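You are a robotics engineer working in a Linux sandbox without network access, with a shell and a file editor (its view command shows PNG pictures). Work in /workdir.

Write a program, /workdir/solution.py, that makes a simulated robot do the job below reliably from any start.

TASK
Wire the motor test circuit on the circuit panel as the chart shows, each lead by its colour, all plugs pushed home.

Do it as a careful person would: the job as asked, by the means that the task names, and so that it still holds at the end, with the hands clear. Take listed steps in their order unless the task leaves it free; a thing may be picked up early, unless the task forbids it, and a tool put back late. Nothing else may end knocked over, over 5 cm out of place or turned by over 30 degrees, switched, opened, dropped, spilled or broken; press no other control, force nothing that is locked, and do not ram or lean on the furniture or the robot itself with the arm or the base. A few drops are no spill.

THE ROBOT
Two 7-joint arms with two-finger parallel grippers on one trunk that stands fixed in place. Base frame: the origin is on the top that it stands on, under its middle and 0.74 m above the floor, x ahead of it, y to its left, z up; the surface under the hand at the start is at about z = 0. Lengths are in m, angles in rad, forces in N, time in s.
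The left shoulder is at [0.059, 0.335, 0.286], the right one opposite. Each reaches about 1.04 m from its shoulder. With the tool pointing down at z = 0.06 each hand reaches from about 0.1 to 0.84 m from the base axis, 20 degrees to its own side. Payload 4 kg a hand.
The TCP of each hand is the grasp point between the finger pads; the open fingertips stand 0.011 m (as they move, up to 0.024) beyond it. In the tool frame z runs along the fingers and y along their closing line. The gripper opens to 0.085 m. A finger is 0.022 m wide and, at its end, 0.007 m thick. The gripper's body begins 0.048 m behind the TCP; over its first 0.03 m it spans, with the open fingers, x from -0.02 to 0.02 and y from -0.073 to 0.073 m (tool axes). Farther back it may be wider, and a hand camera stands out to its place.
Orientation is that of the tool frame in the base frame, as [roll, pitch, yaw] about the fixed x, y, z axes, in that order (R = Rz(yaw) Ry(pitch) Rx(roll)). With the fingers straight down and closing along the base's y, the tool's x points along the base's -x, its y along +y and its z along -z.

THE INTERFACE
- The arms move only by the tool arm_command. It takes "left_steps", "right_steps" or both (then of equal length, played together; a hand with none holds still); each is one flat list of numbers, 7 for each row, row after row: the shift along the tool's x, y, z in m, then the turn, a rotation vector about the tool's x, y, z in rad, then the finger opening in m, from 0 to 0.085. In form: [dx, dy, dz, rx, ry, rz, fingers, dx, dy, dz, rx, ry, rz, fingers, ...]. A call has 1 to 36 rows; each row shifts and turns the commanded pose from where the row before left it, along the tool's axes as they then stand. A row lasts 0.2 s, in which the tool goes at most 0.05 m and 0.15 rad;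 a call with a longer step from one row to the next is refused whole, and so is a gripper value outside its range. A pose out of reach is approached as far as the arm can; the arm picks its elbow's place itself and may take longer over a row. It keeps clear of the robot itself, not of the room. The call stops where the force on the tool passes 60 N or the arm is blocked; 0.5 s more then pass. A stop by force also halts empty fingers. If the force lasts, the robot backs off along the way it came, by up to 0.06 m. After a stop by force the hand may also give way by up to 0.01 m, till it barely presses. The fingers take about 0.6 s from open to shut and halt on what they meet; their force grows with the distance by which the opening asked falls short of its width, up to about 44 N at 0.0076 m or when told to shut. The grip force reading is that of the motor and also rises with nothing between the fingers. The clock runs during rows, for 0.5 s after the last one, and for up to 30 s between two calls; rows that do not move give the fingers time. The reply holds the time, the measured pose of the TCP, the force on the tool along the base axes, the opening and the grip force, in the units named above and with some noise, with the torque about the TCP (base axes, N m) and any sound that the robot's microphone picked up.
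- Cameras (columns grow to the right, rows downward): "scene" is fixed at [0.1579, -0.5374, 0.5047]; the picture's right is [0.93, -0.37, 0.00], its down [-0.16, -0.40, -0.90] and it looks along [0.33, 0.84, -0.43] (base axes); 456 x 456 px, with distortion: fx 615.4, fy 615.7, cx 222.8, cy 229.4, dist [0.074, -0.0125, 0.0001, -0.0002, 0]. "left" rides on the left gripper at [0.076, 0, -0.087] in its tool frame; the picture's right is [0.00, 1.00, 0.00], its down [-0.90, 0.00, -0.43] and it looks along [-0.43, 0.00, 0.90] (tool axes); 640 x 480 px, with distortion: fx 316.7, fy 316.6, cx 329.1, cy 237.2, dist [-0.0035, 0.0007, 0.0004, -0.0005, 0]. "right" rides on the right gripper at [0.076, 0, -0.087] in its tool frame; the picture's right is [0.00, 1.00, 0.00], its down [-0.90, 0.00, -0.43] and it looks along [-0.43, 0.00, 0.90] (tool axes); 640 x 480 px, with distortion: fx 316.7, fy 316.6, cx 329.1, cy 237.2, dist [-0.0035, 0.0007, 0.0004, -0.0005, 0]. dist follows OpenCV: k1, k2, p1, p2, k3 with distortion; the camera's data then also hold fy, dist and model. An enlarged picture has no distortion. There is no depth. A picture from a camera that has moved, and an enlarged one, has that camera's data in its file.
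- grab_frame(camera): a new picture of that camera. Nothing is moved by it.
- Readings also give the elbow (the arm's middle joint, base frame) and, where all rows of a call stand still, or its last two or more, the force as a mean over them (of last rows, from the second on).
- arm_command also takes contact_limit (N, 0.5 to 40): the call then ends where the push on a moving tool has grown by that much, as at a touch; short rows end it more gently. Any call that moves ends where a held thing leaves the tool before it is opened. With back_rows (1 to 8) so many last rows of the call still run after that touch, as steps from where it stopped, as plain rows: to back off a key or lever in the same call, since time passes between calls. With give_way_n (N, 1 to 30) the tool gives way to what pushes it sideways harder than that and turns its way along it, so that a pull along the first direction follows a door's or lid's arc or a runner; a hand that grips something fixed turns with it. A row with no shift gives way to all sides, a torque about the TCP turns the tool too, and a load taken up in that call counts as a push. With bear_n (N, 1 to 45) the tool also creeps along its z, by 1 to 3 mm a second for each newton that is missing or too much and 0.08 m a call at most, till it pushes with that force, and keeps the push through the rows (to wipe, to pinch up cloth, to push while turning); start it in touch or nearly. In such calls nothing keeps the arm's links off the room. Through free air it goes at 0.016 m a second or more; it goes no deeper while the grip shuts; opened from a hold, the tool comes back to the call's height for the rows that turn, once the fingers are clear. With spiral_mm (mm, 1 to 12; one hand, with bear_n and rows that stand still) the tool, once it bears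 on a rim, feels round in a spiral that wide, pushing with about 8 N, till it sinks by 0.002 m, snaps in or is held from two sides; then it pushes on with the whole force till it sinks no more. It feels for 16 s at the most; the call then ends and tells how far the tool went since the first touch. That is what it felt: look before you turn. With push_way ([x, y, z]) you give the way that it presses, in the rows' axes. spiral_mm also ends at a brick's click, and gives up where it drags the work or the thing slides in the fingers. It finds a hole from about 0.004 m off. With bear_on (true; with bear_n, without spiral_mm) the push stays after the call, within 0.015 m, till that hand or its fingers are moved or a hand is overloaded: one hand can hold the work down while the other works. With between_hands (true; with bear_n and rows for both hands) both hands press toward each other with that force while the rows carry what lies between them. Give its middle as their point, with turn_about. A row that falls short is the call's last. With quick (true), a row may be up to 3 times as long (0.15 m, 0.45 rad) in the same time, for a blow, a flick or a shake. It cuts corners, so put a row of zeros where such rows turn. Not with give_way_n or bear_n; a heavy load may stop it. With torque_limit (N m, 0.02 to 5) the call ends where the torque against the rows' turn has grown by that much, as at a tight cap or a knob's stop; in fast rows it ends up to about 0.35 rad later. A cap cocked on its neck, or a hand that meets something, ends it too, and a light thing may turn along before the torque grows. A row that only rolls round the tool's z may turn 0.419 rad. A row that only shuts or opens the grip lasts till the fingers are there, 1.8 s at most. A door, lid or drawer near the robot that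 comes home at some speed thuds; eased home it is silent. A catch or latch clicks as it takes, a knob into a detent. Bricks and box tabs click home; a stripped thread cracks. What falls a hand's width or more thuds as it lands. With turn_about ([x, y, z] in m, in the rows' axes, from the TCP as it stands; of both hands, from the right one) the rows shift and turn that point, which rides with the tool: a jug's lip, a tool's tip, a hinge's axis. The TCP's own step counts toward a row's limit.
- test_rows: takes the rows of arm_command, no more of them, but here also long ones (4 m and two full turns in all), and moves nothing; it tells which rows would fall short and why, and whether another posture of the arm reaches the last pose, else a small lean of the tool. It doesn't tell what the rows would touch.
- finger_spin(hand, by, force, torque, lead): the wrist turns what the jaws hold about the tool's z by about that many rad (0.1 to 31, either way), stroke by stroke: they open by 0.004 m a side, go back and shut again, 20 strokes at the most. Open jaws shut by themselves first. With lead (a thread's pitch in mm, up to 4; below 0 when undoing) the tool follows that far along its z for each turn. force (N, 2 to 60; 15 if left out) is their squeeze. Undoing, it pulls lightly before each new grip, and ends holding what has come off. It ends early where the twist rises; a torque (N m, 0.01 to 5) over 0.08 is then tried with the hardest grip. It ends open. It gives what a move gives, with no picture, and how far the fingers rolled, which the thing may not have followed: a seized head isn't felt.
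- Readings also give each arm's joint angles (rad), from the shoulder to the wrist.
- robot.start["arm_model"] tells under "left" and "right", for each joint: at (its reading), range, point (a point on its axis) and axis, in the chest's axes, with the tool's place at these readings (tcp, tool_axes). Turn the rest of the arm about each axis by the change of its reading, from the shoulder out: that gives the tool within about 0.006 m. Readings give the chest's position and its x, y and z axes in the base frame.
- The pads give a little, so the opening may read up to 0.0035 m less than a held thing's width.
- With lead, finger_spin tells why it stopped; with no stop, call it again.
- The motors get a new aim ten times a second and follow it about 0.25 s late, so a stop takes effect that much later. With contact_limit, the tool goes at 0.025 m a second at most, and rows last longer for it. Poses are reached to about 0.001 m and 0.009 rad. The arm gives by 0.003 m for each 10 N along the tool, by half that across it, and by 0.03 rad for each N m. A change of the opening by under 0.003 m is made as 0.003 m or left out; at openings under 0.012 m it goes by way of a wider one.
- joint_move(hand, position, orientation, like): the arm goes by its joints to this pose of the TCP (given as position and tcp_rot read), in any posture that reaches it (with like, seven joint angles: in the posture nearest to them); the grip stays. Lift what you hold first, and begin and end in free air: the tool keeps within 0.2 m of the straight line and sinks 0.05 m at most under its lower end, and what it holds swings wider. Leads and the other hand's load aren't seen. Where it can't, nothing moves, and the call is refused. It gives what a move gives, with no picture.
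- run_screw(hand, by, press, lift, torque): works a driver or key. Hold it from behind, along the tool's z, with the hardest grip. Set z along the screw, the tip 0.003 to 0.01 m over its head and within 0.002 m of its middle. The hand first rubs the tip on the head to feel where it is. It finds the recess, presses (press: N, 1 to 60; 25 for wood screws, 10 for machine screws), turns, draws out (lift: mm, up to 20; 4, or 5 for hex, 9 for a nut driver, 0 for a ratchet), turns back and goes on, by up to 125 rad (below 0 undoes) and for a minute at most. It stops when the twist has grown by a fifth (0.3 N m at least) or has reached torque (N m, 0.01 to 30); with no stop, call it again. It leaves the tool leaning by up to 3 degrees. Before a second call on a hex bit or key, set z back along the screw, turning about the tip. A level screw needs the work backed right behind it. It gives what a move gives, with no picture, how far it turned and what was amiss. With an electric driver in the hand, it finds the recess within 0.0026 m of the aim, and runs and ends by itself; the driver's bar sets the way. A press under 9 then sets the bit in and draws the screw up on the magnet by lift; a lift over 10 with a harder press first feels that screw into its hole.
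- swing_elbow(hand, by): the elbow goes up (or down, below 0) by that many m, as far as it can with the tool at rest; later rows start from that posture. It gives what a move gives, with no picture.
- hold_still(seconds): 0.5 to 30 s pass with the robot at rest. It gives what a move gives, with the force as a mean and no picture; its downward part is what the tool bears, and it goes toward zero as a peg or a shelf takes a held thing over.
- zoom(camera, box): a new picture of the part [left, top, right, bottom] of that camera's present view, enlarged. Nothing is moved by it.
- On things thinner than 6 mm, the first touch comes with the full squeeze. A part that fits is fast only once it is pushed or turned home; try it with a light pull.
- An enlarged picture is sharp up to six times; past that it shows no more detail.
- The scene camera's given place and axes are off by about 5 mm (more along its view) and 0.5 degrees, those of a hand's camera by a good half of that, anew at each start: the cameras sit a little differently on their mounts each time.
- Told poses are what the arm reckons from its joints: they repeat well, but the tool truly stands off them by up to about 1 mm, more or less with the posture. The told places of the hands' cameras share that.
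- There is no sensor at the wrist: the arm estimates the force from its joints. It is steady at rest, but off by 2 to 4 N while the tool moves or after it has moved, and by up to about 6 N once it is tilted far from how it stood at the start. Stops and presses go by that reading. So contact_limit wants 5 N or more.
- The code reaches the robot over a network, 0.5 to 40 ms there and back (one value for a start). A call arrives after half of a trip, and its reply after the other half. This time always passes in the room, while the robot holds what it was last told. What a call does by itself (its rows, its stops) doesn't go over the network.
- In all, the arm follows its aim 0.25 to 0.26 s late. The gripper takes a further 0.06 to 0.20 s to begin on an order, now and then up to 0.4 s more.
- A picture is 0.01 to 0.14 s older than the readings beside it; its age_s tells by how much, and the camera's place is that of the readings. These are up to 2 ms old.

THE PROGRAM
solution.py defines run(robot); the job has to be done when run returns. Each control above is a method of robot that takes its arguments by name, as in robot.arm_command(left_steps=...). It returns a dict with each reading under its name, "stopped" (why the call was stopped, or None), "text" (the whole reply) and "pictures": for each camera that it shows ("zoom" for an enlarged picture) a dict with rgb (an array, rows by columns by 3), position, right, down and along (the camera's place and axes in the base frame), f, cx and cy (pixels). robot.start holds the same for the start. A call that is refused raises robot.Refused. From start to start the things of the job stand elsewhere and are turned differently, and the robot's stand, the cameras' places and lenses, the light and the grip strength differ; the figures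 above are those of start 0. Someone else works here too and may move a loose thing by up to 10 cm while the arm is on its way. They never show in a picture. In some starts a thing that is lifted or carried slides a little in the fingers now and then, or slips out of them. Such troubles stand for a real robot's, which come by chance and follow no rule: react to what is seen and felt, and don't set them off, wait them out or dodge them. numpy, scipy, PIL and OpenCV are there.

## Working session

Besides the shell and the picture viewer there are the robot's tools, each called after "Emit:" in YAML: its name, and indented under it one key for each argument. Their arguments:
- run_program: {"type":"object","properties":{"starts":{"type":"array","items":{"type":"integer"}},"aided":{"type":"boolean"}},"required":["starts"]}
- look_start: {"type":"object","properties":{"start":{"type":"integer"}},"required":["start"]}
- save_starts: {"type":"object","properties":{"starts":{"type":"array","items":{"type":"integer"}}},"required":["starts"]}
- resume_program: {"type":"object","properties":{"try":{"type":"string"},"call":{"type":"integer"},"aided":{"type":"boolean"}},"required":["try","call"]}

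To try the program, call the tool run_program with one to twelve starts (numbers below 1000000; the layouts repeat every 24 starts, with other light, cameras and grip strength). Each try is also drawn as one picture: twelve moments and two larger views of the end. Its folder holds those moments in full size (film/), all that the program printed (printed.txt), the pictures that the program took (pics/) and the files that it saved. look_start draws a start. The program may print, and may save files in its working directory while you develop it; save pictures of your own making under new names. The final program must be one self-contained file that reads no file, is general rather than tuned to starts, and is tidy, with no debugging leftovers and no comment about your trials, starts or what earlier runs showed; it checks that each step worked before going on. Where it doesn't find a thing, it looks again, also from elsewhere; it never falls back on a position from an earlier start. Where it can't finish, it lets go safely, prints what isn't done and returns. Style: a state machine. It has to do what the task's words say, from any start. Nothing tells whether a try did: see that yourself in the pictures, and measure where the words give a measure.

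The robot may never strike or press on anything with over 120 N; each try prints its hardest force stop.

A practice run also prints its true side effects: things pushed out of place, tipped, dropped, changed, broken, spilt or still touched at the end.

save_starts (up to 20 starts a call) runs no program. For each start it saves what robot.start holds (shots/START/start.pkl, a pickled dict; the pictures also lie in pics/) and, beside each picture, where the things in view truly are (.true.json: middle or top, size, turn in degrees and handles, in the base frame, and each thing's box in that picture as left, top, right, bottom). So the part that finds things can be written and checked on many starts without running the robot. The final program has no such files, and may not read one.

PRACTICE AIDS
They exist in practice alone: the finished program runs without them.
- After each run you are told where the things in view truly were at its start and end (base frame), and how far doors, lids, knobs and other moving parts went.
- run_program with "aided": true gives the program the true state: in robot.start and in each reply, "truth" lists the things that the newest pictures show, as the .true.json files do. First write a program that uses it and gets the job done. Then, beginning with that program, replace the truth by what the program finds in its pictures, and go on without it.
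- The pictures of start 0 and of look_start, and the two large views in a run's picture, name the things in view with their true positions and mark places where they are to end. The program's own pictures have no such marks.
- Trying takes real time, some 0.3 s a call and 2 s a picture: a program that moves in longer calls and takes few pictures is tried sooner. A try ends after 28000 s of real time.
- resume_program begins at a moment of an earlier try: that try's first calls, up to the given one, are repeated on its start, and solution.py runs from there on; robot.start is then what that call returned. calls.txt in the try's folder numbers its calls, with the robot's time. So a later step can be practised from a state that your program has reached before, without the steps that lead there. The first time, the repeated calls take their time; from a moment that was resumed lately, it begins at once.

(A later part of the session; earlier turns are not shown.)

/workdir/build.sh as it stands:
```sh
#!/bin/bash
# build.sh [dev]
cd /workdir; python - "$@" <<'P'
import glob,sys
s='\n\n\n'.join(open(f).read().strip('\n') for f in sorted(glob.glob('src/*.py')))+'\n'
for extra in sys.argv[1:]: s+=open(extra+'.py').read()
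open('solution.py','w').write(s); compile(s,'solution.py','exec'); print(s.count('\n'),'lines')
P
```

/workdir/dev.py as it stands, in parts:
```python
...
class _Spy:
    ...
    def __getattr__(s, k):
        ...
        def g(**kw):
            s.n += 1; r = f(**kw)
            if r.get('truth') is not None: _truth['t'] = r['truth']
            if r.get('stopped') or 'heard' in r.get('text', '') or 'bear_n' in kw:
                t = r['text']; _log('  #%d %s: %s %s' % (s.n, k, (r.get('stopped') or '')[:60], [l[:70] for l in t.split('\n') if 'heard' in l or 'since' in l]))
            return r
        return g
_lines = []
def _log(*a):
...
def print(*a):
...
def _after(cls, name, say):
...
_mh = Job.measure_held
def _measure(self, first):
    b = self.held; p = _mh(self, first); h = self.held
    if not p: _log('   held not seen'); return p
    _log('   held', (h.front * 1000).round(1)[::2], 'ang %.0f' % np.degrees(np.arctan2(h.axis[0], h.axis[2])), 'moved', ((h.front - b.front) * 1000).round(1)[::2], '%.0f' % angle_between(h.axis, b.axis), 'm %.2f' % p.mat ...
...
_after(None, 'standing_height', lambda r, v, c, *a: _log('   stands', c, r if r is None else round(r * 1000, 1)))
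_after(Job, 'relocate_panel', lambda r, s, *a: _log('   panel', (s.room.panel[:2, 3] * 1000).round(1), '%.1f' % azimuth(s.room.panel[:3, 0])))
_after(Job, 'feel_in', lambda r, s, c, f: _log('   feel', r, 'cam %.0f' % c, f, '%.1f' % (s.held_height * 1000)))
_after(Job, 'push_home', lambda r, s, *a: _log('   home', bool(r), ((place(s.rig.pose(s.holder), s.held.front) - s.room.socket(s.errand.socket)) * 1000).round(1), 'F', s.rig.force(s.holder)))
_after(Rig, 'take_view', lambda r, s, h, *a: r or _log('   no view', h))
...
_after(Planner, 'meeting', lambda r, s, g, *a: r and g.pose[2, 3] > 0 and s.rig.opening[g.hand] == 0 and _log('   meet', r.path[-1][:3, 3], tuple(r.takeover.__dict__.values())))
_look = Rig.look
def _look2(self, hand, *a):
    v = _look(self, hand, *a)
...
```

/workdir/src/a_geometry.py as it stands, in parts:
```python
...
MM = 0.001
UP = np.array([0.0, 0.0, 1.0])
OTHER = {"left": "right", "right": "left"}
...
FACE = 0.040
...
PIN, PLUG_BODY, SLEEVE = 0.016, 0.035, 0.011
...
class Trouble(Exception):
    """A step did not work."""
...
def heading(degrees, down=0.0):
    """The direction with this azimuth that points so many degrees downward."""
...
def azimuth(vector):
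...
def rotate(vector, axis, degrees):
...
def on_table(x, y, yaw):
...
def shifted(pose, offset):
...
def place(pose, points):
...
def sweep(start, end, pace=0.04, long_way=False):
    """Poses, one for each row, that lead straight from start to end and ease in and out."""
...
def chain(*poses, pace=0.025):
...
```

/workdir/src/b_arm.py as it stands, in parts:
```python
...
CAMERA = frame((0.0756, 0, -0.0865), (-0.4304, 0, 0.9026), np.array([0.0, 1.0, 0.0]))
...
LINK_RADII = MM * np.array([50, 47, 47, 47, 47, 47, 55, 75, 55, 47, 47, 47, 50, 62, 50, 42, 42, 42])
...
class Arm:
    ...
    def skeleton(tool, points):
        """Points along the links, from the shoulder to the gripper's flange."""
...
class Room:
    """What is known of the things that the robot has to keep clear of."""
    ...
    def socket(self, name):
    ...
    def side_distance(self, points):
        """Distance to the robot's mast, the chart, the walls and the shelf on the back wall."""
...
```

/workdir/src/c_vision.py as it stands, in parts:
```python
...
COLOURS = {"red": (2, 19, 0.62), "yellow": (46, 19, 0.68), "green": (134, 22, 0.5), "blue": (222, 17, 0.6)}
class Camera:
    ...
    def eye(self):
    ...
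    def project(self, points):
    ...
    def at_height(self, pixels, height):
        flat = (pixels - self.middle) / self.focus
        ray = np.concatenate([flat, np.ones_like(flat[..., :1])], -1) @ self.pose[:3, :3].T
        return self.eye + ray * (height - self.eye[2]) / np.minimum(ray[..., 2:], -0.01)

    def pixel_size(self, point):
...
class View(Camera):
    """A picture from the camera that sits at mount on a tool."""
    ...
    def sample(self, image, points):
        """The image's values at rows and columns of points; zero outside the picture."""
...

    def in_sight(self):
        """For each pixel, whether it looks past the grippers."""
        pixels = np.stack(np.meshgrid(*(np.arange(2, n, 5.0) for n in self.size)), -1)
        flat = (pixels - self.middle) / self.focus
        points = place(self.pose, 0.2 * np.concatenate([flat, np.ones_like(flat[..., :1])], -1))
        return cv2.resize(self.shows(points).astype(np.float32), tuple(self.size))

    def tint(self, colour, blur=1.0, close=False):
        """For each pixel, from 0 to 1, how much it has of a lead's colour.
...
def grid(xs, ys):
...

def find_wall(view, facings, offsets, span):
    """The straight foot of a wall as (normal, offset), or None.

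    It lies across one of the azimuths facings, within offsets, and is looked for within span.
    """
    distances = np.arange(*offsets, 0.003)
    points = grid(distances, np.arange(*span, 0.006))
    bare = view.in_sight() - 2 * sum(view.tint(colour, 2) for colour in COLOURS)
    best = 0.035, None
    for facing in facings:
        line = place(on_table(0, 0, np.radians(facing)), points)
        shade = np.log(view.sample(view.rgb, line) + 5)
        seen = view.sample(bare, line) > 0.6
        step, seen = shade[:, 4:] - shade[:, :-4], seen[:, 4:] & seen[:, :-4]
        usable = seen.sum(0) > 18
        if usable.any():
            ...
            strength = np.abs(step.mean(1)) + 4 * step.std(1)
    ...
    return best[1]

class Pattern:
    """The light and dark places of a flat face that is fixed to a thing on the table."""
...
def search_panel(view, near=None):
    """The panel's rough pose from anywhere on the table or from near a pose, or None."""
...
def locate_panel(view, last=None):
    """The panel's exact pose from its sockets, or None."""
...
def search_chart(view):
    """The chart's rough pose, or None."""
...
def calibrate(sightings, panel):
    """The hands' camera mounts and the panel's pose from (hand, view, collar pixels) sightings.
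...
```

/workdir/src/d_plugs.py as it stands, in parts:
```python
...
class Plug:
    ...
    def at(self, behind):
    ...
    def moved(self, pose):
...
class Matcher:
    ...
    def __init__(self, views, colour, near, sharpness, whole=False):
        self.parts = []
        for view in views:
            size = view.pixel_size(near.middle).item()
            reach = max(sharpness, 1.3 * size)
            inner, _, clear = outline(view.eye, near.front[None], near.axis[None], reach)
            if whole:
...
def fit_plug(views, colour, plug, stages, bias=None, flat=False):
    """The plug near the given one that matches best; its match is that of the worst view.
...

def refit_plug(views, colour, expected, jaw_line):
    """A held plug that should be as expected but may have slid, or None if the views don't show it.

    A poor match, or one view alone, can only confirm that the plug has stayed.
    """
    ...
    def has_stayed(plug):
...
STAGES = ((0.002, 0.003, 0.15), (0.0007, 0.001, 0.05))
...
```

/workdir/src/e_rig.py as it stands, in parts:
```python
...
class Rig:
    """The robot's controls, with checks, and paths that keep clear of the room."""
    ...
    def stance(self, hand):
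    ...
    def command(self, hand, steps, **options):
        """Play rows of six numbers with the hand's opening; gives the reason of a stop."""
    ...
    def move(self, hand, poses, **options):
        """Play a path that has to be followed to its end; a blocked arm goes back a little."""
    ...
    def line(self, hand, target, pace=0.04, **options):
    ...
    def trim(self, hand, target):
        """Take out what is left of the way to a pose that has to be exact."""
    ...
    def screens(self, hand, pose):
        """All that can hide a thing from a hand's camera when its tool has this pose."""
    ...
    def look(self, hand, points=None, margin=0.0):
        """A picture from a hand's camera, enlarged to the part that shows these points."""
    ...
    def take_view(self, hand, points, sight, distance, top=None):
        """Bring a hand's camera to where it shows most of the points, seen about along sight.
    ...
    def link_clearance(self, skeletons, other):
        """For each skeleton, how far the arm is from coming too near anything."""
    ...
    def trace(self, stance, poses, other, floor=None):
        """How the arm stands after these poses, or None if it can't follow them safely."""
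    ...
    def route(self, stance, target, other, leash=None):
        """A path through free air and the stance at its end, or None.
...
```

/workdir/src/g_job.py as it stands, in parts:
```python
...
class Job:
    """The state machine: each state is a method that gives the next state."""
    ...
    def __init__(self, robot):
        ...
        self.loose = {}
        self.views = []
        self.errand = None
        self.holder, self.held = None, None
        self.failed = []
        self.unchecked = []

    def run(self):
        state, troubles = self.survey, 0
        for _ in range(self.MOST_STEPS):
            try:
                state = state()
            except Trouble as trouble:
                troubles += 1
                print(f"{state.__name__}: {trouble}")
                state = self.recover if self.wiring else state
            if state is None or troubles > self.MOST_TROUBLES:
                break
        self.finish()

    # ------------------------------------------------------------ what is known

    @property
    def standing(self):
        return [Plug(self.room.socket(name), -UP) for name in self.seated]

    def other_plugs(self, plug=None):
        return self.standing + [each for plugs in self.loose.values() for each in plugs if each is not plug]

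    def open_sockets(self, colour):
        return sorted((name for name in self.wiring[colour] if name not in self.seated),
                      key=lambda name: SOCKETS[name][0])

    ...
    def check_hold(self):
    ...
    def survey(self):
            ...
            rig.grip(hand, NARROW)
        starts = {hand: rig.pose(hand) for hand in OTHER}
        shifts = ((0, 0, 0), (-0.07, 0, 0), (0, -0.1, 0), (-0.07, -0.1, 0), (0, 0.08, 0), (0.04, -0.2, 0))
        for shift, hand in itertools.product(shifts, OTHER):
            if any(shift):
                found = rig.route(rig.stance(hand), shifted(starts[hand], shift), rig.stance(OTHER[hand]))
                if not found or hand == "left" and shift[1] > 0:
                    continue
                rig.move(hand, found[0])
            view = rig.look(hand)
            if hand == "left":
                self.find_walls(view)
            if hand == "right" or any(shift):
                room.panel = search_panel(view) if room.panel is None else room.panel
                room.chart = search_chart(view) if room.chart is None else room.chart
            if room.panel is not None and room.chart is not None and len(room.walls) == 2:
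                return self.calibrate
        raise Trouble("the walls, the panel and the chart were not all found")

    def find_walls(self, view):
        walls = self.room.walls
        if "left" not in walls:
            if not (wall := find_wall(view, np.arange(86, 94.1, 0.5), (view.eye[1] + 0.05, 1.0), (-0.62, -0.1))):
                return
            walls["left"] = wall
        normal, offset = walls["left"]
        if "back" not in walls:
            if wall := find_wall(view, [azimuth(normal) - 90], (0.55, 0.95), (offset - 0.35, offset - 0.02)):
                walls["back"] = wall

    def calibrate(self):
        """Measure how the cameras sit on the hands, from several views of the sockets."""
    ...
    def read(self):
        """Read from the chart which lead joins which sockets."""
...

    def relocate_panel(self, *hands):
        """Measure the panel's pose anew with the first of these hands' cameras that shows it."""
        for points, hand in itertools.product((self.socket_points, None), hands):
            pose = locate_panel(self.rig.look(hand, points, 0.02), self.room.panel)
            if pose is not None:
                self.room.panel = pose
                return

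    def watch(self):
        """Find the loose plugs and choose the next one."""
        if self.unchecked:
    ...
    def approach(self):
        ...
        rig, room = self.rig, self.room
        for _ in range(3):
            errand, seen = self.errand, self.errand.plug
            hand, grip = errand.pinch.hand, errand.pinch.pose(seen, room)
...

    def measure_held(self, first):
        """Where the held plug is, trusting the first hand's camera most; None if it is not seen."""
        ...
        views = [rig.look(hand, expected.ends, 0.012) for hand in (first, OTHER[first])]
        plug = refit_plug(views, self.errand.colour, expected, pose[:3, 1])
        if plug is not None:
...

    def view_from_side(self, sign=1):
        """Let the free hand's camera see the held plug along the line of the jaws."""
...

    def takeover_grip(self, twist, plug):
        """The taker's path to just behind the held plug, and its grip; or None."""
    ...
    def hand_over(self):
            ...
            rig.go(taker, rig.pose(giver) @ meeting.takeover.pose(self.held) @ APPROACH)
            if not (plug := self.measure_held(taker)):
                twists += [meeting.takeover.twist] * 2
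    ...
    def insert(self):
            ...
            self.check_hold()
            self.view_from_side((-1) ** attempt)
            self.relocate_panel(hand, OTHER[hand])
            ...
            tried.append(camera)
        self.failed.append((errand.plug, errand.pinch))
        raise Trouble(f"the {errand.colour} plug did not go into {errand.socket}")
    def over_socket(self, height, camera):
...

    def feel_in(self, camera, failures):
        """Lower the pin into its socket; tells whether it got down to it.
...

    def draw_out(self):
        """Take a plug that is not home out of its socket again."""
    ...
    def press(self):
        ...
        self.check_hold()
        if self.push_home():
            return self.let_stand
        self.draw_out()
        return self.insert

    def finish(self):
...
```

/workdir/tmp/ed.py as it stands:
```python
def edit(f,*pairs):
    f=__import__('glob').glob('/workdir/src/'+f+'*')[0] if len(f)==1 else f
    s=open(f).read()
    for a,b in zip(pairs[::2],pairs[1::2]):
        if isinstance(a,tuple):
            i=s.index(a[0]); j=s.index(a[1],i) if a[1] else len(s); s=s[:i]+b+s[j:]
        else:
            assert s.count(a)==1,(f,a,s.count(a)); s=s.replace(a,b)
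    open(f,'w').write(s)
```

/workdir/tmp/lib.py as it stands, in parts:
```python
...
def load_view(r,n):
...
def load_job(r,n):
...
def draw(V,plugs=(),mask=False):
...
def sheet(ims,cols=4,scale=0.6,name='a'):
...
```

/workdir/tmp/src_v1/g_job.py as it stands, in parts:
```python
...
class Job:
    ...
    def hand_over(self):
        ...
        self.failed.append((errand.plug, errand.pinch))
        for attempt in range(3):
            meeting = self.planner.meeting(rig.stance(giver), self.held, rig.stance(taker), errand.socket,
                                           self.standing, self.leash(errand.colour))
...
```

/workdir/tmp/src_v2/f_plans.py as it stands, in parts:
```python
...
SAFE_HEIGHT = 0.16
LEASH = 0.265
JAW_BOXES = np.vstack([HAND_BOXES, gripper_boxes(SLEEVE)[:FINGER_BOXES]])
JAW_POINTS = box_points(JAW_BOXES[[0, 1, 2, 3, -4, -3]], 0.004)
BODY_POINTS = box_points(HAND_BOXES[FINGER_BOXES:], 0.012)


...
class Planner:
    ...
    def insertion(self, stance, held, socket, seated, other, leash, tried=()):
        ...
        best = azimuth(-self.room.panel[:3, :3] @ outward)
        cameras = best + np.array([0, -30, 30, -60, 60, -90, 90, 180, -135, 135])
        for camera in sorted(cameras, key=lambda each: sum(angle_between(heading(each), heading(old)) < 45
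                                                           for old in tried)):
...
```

View /workdir/tmp/a.png

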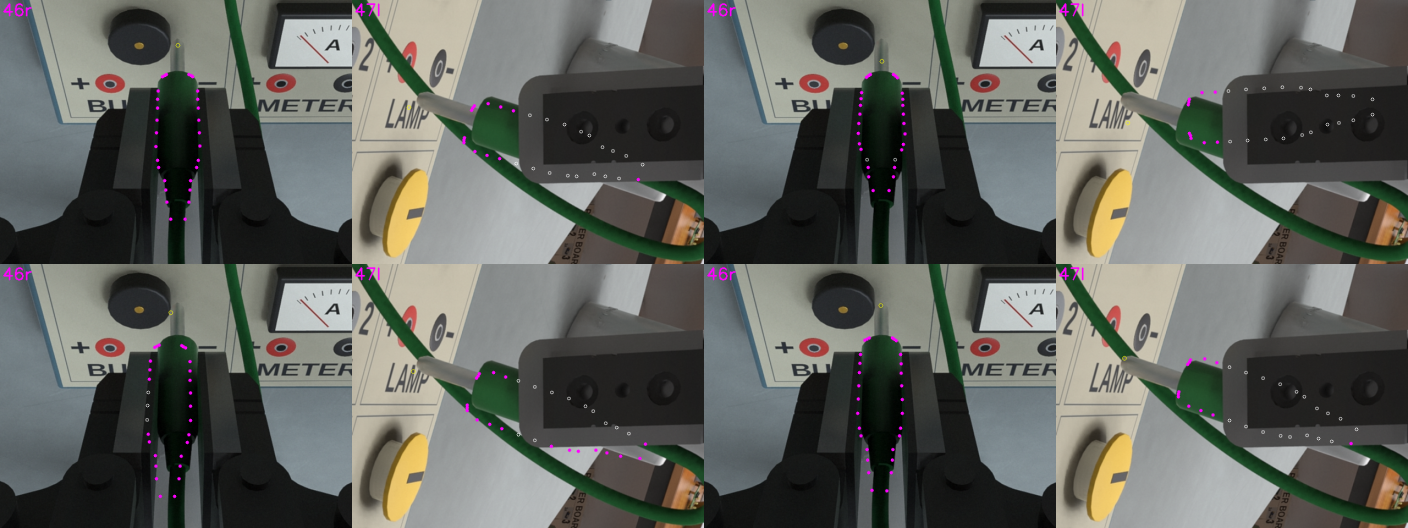

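```bash
cd /workdir; cat > tmp/e1.py <<'P'
exec(open('/workdir/tmp/ed.py').read())
edit('d','def refit_plug(views, colour, expected, jaw_line):','def refit_plug(views, colour, expected, jaw_line, lenient):',
'A poor match, or one view alone, can only confirm that the plug has stayed.','A poor match, or, if lenient, one view alone, can only confirm that the plug has stayed.',
'''    for view in views:
        plug = fit_plug([view], colour, expected, STAGES, bias)
        if plug.match > 0.5 and has_stayed(plug):
''','''    for view in views if lenient else ():
        plug = fit_plug([view], colour, expected, STAGES[1:], bias)
        if plug.match > 0.45 and has_stayed(plug):
''')
edit('f','''        cameras = best + np.array([0, -30, 30, -60, 60, -90, 90, 180, -135, 135])
''','''        cameras = best + np.array(sorted(range(-165, 181, 15), key=lambda turn: abs(turn) + 20 * (turn % 30 > 0)))
''','LEASH = 0.265\n','''LEASH = 0.265
# Places round a socket's middle at which the pin feels for the hole.
PROBES = [MM * reach * heading(turn) for reach, turns in (
    (0, [0]), (1.3, (0, 180, 60, 120, 240, 300)), (2.4, (0, 180, 30, 330, 150, 210, 90, 270))) for turn in turns]
''')
edit('g',
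('''    def relocate_panel(self, *hands):''','''    def watch(self):'''),
'''    def relocate_panel(self, *hands):
        """Measure the panel's pose anew with the first of these hands' cameras that shows it, if any does."""
        for points, hand in itertools.product((self.socket_points, None), hands):
            pose = locate_panel(self.rig.look(hand, points, 0.02), self.room.panel)
            if pose is not None:
                self.room.panel = pose
                return True
        return False

''',
'def measure_held(self, first):','def measure_held(self, first, lenient):',
'refit_plug(views, self.errand.colour, expected, pose[:3, 1])','refit_plug(views, self.errand.colour, expected, pose[:3, 1], lenient)',
'''        for _ in range(3):
            takeovers''','''        for attempt in range(3):
            takeovers''',
'self.measure_held(taker)','self.measure_held(taker, attempt > 0)',
('''    def view_from_side(self, sign=1):''','''    def takeover_grip'''),
'''    def view_from_side(self, attempt):
        """Let the free hand's camera see the held plug about along the line of the jaws, anew at each attempt."""
        rig, pose, hand = self.rig, self.rig.pose(self.holder), OTHER[self.holder]
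        side = pose[:3, 1] * np.sign(pose[:3, 1] @ (pose[:3, 3] - rig.pose(hand)[:3, 3]))
        turn, down = ((0, 35), (25, 45), (-25, 28))[attempt % 3]
        watched = self.held.moved(pose).at(np.linspace(-0.04, 0.005, 6))
        rig.take_view(hand, watched, heading(azimuth(side) + turn, down), 0.25)

''',
('''            self.view_from_side((-1) ** attempt)''','''        self.failed.append((errand.plug, errand.pinch))'''),
'''            if not self.relocate_panel(hand):
                rig.take_view(OTHER[hand], self.socket_points, heading(azimuth(socket - rig.pose(OTHER[hand])[:3, 3]), 60), 0.3)
                if not self.relocate_panel(OTHER[hand]):
                    tried += [camera, camera]
                    continue
            if np.linalg.norm(self.room.socket(errand.socket) - socket) > 0.01:
                continue
            self.view_from_side(attempt)
            if not self.measure_held(hand, attempt > 1):
                continue
            if not rig.trace(rig.stance(hand), chain(rig.pose(hand), self.over_socket(0, camera)), None):
                continue
            self.unchecked = [errand.socket]
            if self.feel_in(camera, len(tried)) and self.push_home():
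                return self.let_stand
            self.draw_out()
            tried.append(camera)
''',
('''    def feel_in(self, camera, failures):''','''    def draw_out(self):'''),
'''    def clear_socket(self, camera, reach):
        """Let the pin circle outward from over the socket, just clear of the face, to push cords aside."""
        rig, hand, low = self.rig, self.holder, self.over_socket(PIN + 0.0014, camera)
        rig.play(hand, [shifted(low, min(turn / 360, 1) * reach * heading(turn)) for turn in range(0, 740, 20)],
                 contact_limit=8)
        rig.line(hand, shifted(rig.pose(hand), 0.005 * UP))

    def feel_in(self, camera, failures):
        """Feel for the hole with light touches of the pin; tells whether the pin went in."""
        rig, hand = self.rig, self.holder
        above, inside = self.over_socket(PIN + 0.004, camera), self.over_socket(PIN - 0.005, camera)
        rig.line(hand, above, 0.015)
        if failures:
            rig.trim(hand, above)
            self.clear_socket(camera, min(0.008 + 0.002 * failures, 0.012))
        rig.snapped = False
        for offset in place(on_table(0, 0, np.radians(camera)), PROBES):
            start = shifted(above, offset)
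            if self.held_height < PIN + 0.003:
                rig.move(hand, chain(rig.pose(hand), shifted(rig.pose(hand), 0.004 * UP), start, pace=0.005))
            rig.trim(hand, start)
            rig.play(hand, sweep(start, shifted(inside, offset), 0.002), contact_limit=7)
            if not PIN - 0.0018 < self.held_height < PIN + 0.0025:
                return self.held_height < PIN
        return False

    def push_home(self):
        """Press the held plug down, harder each time, till it is heard to snap in; tells whether it did."""
        for force in (19, 26, 33):
            self.rig.command(self.holder, [np.zeros(6)] * 4, push_way=self.held.axis.tolist(), spiral_mm=2,
                             bear_n=force)
            self.check_hold()
            if self.rig.snapped or not -0.003 < self.held_height < PIN - 0.0018:
                break
        return self.rig.snapped

''',
'''        if self.push_home():
            return self.let_stand
        self.draw_out()
        return self.insert
''','''        if self.push_home() or errand.plug.front[2] < FACE + 0.002:
            return self.let_stand
        self.draw_out()
        return self.insert
''',
('''        starts = {hand: rig.pose(hand) for hand in OTHER}''','''    def calibrate(self):'''),
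'''        starts = {hand: rig.pose(hand) for hand in OTHER}
        shifts = ((0, 0, 0), (-0.07, 0, 0), (0.06, -0.04, 0), (-0.07, -0.1, 0), (0, -0.1, 0), (-0.07, 0.08, 0))
        for shift, hand in itertools.product(shifts, OTHER):
            if any(shift):
                found = rig.route(rig.stance(hand), shifted(starts[hand], shift), rig.stance(OTHER[hand]))
                if not found or shift[1 if hand == "left" else 0] > 0:
                    continue
                rig.move(hand, found[0])
            view = rig.look(hand)
            self.find_walls(view, hand)
            if hand == "right" or any(shift):
                room.panel = search_panel(view) if room.panel is None else room.panel
                room.chart = search_chart(view) if room.chart is None else room.chart
            if room.panel is not None and room.chart is not None and len(room.walls) == 2:
                return self.calibrate
        raise Trouble("the walls, the panel and the chart were not all found")

    def find_walls(self, view, hand):
        walls = self.room.walls
        if "left" not in walls and hand == "left":
            if wall := find_wall(view, np.arange(86, 94.1, 0.5), (view.eye[1] + 0.05, 1.0), (-0.62, -0.1)):
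                walls["left"] = wall
        if "left" in walls and "back" not in walls:
            normal, offset = walls["left"]
            if wall := find_wall(view, [azimuth(normal) - 90], (0.55, 0.95), (offset - 0.35, offset - 0.02)):
                walls["back"] = wall

''')
edit('dev.py','''def _measure(self, first):
    b = self.held; p = _mh(self, first);''','''def _measure(self, first, *a):
    b = self.held; p = _mh(self, first, *a);''',
"_log('   panel', (s.room","_log('   panel' + '?' * (not r), (s.room",
'''_after(Job, 'push_home',''','''_after(Rig, 'play', lambda r, s, h, p: 0)
_after(Job, 'push_home',''')
edit('dev.py',"_after(Rig, 'play', lambda r, s, h, p: 0)\n",'''_fi = Job.feel_in
def _feel(self, camera, n):
    play = Rig.play
    def play2(rig, hand, poses, **k):
        r = play(rig, hand, poses, **k)
        if k.get('contact_limit') == 7:
            d = rotate(place(rig.pose(hand), self.held.front) - self.room.socket(self.errand.socket), UP, -camera) * 1000
            _log('   probe %.1f %.1f %.1f' % tuple(d))
        return r
    Rig.play = play2
    try: return _fi(self, camera, n)
    finally: Rig.play = play
Job.feel_in = _feel
''')
P
python tmp/e1.py; cat > tmp/t15.py <<'P'
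exec(open('/workdir/tmp/lib.py').read())
WALLS={4:(.44,.66)}
for r,ns in (('014:4',(3,4,6,8,10,12)),):
    job=load_job(r,0)
    for n in ns:
        v=load_view(r,n); job.room.walls.pop('back',None); job.find_walls(v,v.hand); print(n,job.room.walls)
for r in ('014:1','014:2','014:3','014:6','014:7','013:0','013:5','013:9','013:19'):
    job=load_job(r,0); v=load_view(r,3); job.find_walls(v,'left'); a=job.room.walls.pop('back',None); v=load_view(r,4); job.find_walls(v,'right'); print(r,a and a[1],job.room.walls.get('back',(0,None))[1])
P
python tmp/t15.py
```

```text
3 {'left': (array([ 0.,  1., -0.]), np.float64(0.43791735974206686))}
4 {'left': (array([ 0.,  1., -0.]), np.float64(0.43791735974206686)), 'back': (array([ 1.,  0., -0.]), np.float64(0.6610000000000001))}
6 {'left': (array([ 0.,  1., -0.]), np.float64(0.43791735974206686)), 'back': (array([ 1.,  0., -0.]), np.float64(0.6640000000000001))}
8 {'left': (array([ 0.,  1., -0.]), np.float64(0.43791735974206686)), 'back': (array([ 1.,  0., -0.]), np.float64(0.6640000000000001))}
10 {'left': (array([ 0.,  1., -0.]), np.float64(0.43791735974206686)), 'back': (array([ 1.,  0., -0.]), np.float64(0.6550000000000001))}
12 {'left': (array([ 0.,  1., -0.]), np.float64(0.43791735974206686)), 'back': (array([ 1.,  0., -0.]), np.float64(0.6640000000000001))}
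014:1 0.6640000000000001 0.6940000000000002
014:2 0.6670000000000001 0.6910000000000002
014:3 0.6190000000000001 0.7030000000000002
014:6 0.6310000000000001 0.6820000000000002
014:7 0.7090000000000002 0.6250000000000001
013:0 0.7120000000000002 0.7060000000000002
013:5 0.6610000000000001 0.6610000000000001
013:9 0.7270000000000002 0.7210000000000002
013:19 0.6850000000000002 None
```

```bash
cd /workdir; cat > tmp/t15.py <<'P'
exec(open('/workdir/tmp/lib.py').read())
ims=[]
for r in ('014:1','014:2','014:3','014:6','014:7','013:9'):
    job=load_job(r,0)
    for n in (3,4):
        v=load_view(r,n); job.room.walls.pop('back',None); job.find_walls(v,v.hand); im=draw(v)
        if 'back' in job.room.walls:
            nn,o=job.room.walls['back']; L=job.room.walls['left'][1]
            for y in np.arange(L-0.35,L,0.02): cv2.circle(im,tuple(int(x) for x in v.project(nn*o+y*np.cross(UP,nn))),3,(255,0,255),-1)
        ims.append(im)
sheet(ims,4,0.55)
P
python tmp/t15.py; grep -B3 -A3 "blocked" runs/014_start6/log.txt | cut -c1-200
```

```text
   stands green None
   cpu 8
WATCH #725 t=1391
  #728 arm_command: stopped in row 27 (right hand): the arm was blocked (upper a []
>> watch: the right hand did not arrive (stopped in row 27 (right hand): the arm was blocked (upper arm on something outside); the commanded pose is now the measured one)
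RECOVER #729 t=1406
WATCH #731 t=1408
   cpu 8
```

View /workdir/tmp/a.png

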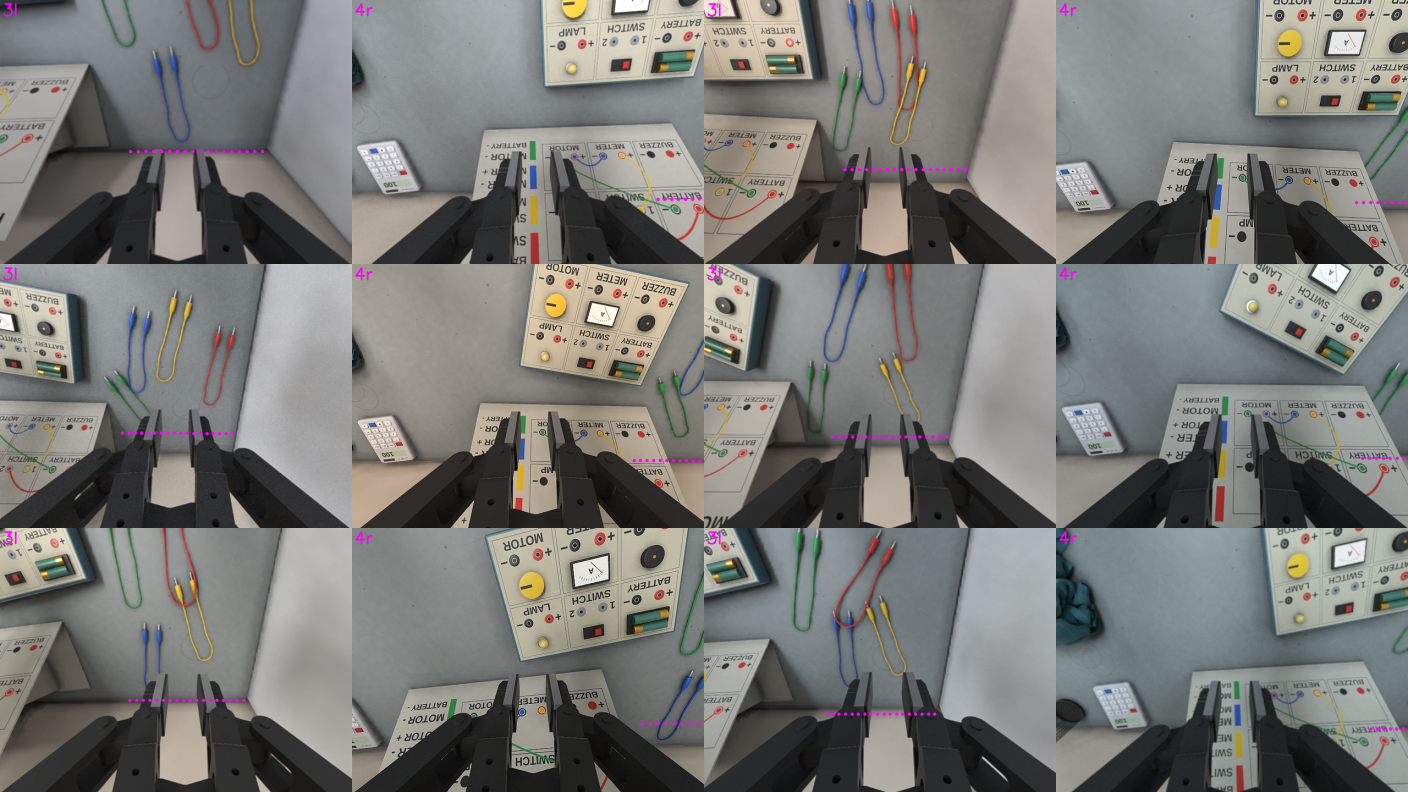

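```bash
cd /workdir; cat > tmp/e1.py <<'P'
exec(open('/workdir/tmp/ed.py').read())
edit('c',('def find_wall(','class Pattern'),'''def find_wall(views, facings, offsets, span, least):
    """The straight foot of a wall as (normal, offset), or None.

    It lies across one of the azimuths facings, within offsets, and the least length of it has
    to be seen within span.
    """
    distances = np.arange(*offsets, 0.003)
    points = grid(distances, np.arange(*span, 0.006))
    bare = [cv2.erode(view.in_sight(0.5), np.ones((9, 9))) - 2 * sum(view.tint(colour, 2) for colour in COLOURS)
            for view in views]
    best = 0.035, None
    for facing in facings:
        line = place(on_table(0, 0, np.radians(facing)), points)
        shade = np.log(np.vstack([view.sample(view.rgb, line) for view in views]) + 5)
        seen = np.vstack([view.sample(mask, line) for view, mask in zip(views, bare)]) > 0.6
        step, seen = shade[:, 4:] - shade[:, :-4], seen[:, 4:] & seen[:, :-4]
        usable = seen.sum(0) * 0.006 > least
        if usable.any():
            step = np.nanmedian(np.where(seen[..., None], step, np.nan)[:, usable], axis=0)
            strength = np.abs(step.mean(1)) + 4 * step.std(1)
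            if strength.max() > best[0]:
                best = strength.max(), (heading(facing), distances[1:-3][usable][strength.argmax()])
    return best[1]


''',
'''    def in_sight(self):
        """For each pixel, whether it looks past the grippers."""''','''    def in_sight(self, depth=0.2):
        """For each pixel, whether it sees as far as this depth, or down to the table."""''',
'''        flat = (pixels - self.middle) / self.focus
        points = place(self.pose, 0.2 * np.concatenate([flat, np.ones_like(flat[..., :1])], -1))
''','''        rays = self.at_height(pixels, 0) - self.eye
        points = self.eye + rays * np.minimum(depth / (rays @ self.pose[:3, 2:3]), 1)
''')
P
echo; cat > tmp/t19.py <<'P'
exec(open('/workdir/tmp/lib.py').read())
WALLS={0:(.695,.709),1:(.743,.658),2:(.695,.709),3:(.685,.703),4:(.44,.66),5:(.44,.66),6:(.742,.664),7:(.69,.715),8:(.694,.712),9:(.799,.697),10:(.44,.66),11:(.449,.658),12:(.699,.706),13:(.745,.661),14:(.692,.718),15:(.695,.709),16:(.738,.661),17:(.74,.664),18:(.683,.72),19:(.691,.715),20:(.695,.649),21:(.747,.652),22:(.795,.703),23:(.443,.655)}
def test(name,i,V):
    room=Room(); room.chart=search_chart(V[1])
    L=find_wall(V[:1],np.arange(86,94.1,0.5),(V[0].eye[1]+0.05,1.0),(-0.62,-0.1),0.11)
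    for v in V: v.screens=v.screens+room.screens()
    B=L and find_wall(V,[azimuth(L[0])-90],(0.55,0.95),(-0.6,L[1]-0.02),0.15)
    print(name,room.chart is not None,L and round(L[1]-WALLS[i][0],3),B and round(B[1]-WALLS[i][1],3),end=' | ')
for r in ('014:1','014:2','014:3','014:4','014:6','014:7','013:0','013:5','013:9','013:19'):
    test(r,int(r.split(':')[1]),[load_view(r,3),load_view(r,4)])
for i in range(24):
    s=pickle.load(open(f'/workdir/shots/{i}/start.pkl','rb'))
    class R: start=s
    rig=Rig(R,Room()); V=[]
    for h in OTHER:
        p=dict(s['pictures'][h]); V.append(View(p,rig.pose(h),CAMERA,rig.screens(h,rig.pose(h))))
    test(i,i,V)
P
cp src/c_vision.py tmp/c_old.py; python tmp/e1.py; python - <<'P'
exec(open('/workdir/tmp/ed.py').read())
edit('c','''        rays = self.at_height(pixels, 0) - self.eye
        points = self.eye + rays * np.minimum(depth / (rays @ self.pose[:3, 2:3]), 1)
''','''        flat = (pixels - self.middle) / self.focus
        rays = np.concatenate([flat, np.ones_like(flat[..., :1])], -1) @ self.pose[:3, :3].T
        points = self.eye + rays * np.minimum(depth, self.eye[2] / np.maximum(-rays[..., 2:], 0.01))
''','view.in_sight(0.5)','view.in_sight(1.0)')
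P
export OMP_NUM_THREADS=1; python tmp/t19.py
```

```text
014:1 True -0.003 0.006 | 014:2 False -0.0 0.009 | 014:3 True 0.003 0.006 | 014:4 True -0.002 0.004 | 014:6 True 0.0 0.0 | 014:7 False 0.004 0.0 | 013:0 True -0.0 -0.003 | 013:5 True -0.002 0.001 | 013:9 True -0.003 0.009 | 013:19 False 0.001 0.009 | 0 True -0.0 0.0 | 1 True 0.0 0.0 | 2 True -0.0 0.0 | 3 True -0.0 0.003 | 4 True -0.002 -0.029 | 5 True -0.003 0.001 | 6 True 0.0 0.0 | 7 False 0.0 0.0 | 8 True -0.0 0.0 | 9 True 0.0 0.0 | 10 True 0.0 None | 11 True 0.0 0.0 | 12 True 0.0 0.0 | 13 True -0.003 0.003 | 14 True -0.0 0.0 | 15 True 0.0 0.0 | 16 True 0.0 0.0 | 17 True -0.0 0.0 | 18 True 0.0 0.001 | 19 True 0.0 0.0 | 20 True -0.0 0.0 | 21 True -0.003 0.006 | 22 True -0.0 0.0 | 23 True 0.0 0.0 | 
```

```bash
cd /workdir; cat > tmp/e1.py <<'P'
exec(open('/workdir/tmp/ed.py').read())
edit('g',('''        for shift, hand in itertools.product(shifts, OTHER):''','''    def calibrate(self):'''),
'''        views = []
        for shift, hand in itertools.product(shifts, OTHER):
            if any(shift):
                found = rig.route(rig.stance(hand), shifted(starts[hand], shift), rig.stance(OTHER[hand]))
                if not found or shift[1 if hand == "left" else 0] > 0:
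                    continue
                rig.move(hand, found[0])
            views.append(view := rig.look(hand))
            if hand == "right" or any(shift):
                room.panel = search_panel(view) if room.panel is None else room.panel
                room.chart = search_chart(view) if room.chart is None else room.chart
            self.find_walls(views, hand)
            if room.panel is not None and room.chart is not None and len(room.walls) == 2:
                return self.calibrate
        raise Trouble("the walls, the panel and the chart were not all found")

    def find_walls(self, views, hand):
        """Look for the left wall in the left hand's newest view, and for the back wall in all views."""
        walls = self.room.walls
        if "left" not in walls and hand == "left":
            offsets = views[-1].eye[1] + 0.05, 1.0
            if wall := find_wall(views[-1:], np.arange(86, 94.1, 0.5), offsets, (-0.62, -0.1), 0.11):
                walls["left"] = wall
        elif "left" in walls and "back" not in walls:
            normal, offset = walls["left"]
            for view in views:
                view.screens += self.room.screens()
            if wall := find_wall(views, [azimuth(normal) - 90], (0.55, 0.95), (-0.6, offset - 0.02), 0.15):
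                walls["back"] = wall

''')
edit('dev.py',"t = r['text']; _log(","t = r['text']\n                if 'blocked' in (r.get('stopped') or ''): _log('  joints', r['left_joint angles'], r['right_joint angles'], r['left_elbow'], r['right_elbow'])\n                _log(")
P
python tmp/e1.py; cat > tmp/t15.py <<'P'
exec(open('/workdir/tmp/lib.py').read())
for n in (725,729):
    j=load_job('014:6',n); s=j.rig.stance('right'); print(j.room.walls,s.joints,s.pose[:3,3],s.pose[:3,2],j.rig.reading['right_elbow']); print(s.skeleton[[0,4,7,10,13,17]], j.rig.link_clearance(s.skeleton[None],j.rig.stance('left')), j.room.side_distance(s.skeleton)-LINK_RADII); print(j.rig.stance('left').skeleton[[0,7,13,17]])
P
python tmp/t15.py; sed -n 724,731p runs/014_start6/calls.txt; ls runs/014_start6/film | head -20
```

```text
{'left': (array([ 0.,  1., -0.]), np.float64(0.7420556399793069)), 'back': (array([ 1.,  0., -0.]), np.float64(0.6310000000000001))} [-1.356  0.599 -2.457  2.086 -2.782 -1.546 -1.203] [ 0.2   -0.267  0.32 ] [-0.003  0.    -1.   ] [0.0941, -0.5619, 0.6361]
[[ 0.055 -0.331  0.286]
 [ 0.077 -0.463  0.486]
 [ 0.093 -0.562  0.636]
 [ 0.147 -0.414  0.633]
 [ 0.201 -0.267  0.63 ]
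 [ 0.2   -0.267  0.47 ]] [0.038] [0.233 0.271 0.306 0.269 0.237 0.21  0.182 0.153 0.155 0.145 0.127 0.109 0.088 0.058 0.077 0.102 0.128 0.158]
[[0.058 0.335 0.286]
 [0.17  0.378 0.689]
 [0.197 0.533 0.417]
 [0.244 0.438 0.298]]
{'left': (array([ 0.,  1., -0.]), np.float64(0.7420556399793069)), 'back': (array([ 1.,  0., -0.]), np.float64(0.6310000000000001))} [-0.288  0.452 -1.599  2.173 -2.409 -0.585  0.773] [0.246 0.023 0.239] [ 0.1    0.456 -0.884] [0.2271, -0.3921, 0.6669]
[[ 0.058 -0.335  0.286]
 [ 0.155 -0.367  0.504]
 [ 0.227 -0.392  0.667]
 [ 0.221 -0.255  0.59 ]
 [ 0.214 -0.118  0.513]
 [ 0.231 -0.045  0.372]] [-0.001] [0.238 0.258 0.271 0.215 0.162 0.112 0.064 0.019 0.041 0.052 0.061 0.074 0.089 0.096 0.133 0.17  0.182 0.178]
[[0.061 0.335 0.286]
 [0.186 0.32  0.687]
 [0.473 0.447 0.657]
 [0.44  0.459 0.501]]
724 1391.3 s zoom
725 1391.9 s zoom
726 1393.7 s swing_elbow
727 1397.0 s arm_command
728 1403.9 s arm_command
729 1405.8 s arm_command
730 1406.8 s arm_command
731 1407.7 s arm_command
00_0s.png
01_65s.png
02_129s.png
03_215s.png
04_341s.png
05_523s.png
06_870s.png
07_1083s.png
08_1340s.png
09_1656s.png
10_2044s.png
11_2480s.png
```

```bash
cd /workdir; python - <<'P'
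exec(open('/workdir/tmp/ed.py').read())
edit('dev.py','_look = Rig.look\n','''_play = Rig.play
def _play2(self, hand, poses, **k):
    a = self.stance(hand); o = self.stance(OTHER[hand]); r = _play(self, hand, poses, **k)
    if len(poses) > 4: _pickle.dump((self.robot.n, hand, a.joints, a.pose, np.array(poses), self.stance(hand).joints, r, o.joints), open('moves.pkl', 'ab'))
    return r
Rig.play = _play2
_look = Rig.look
''')
P
./build.sh dev
```

```text
2196 lines
```

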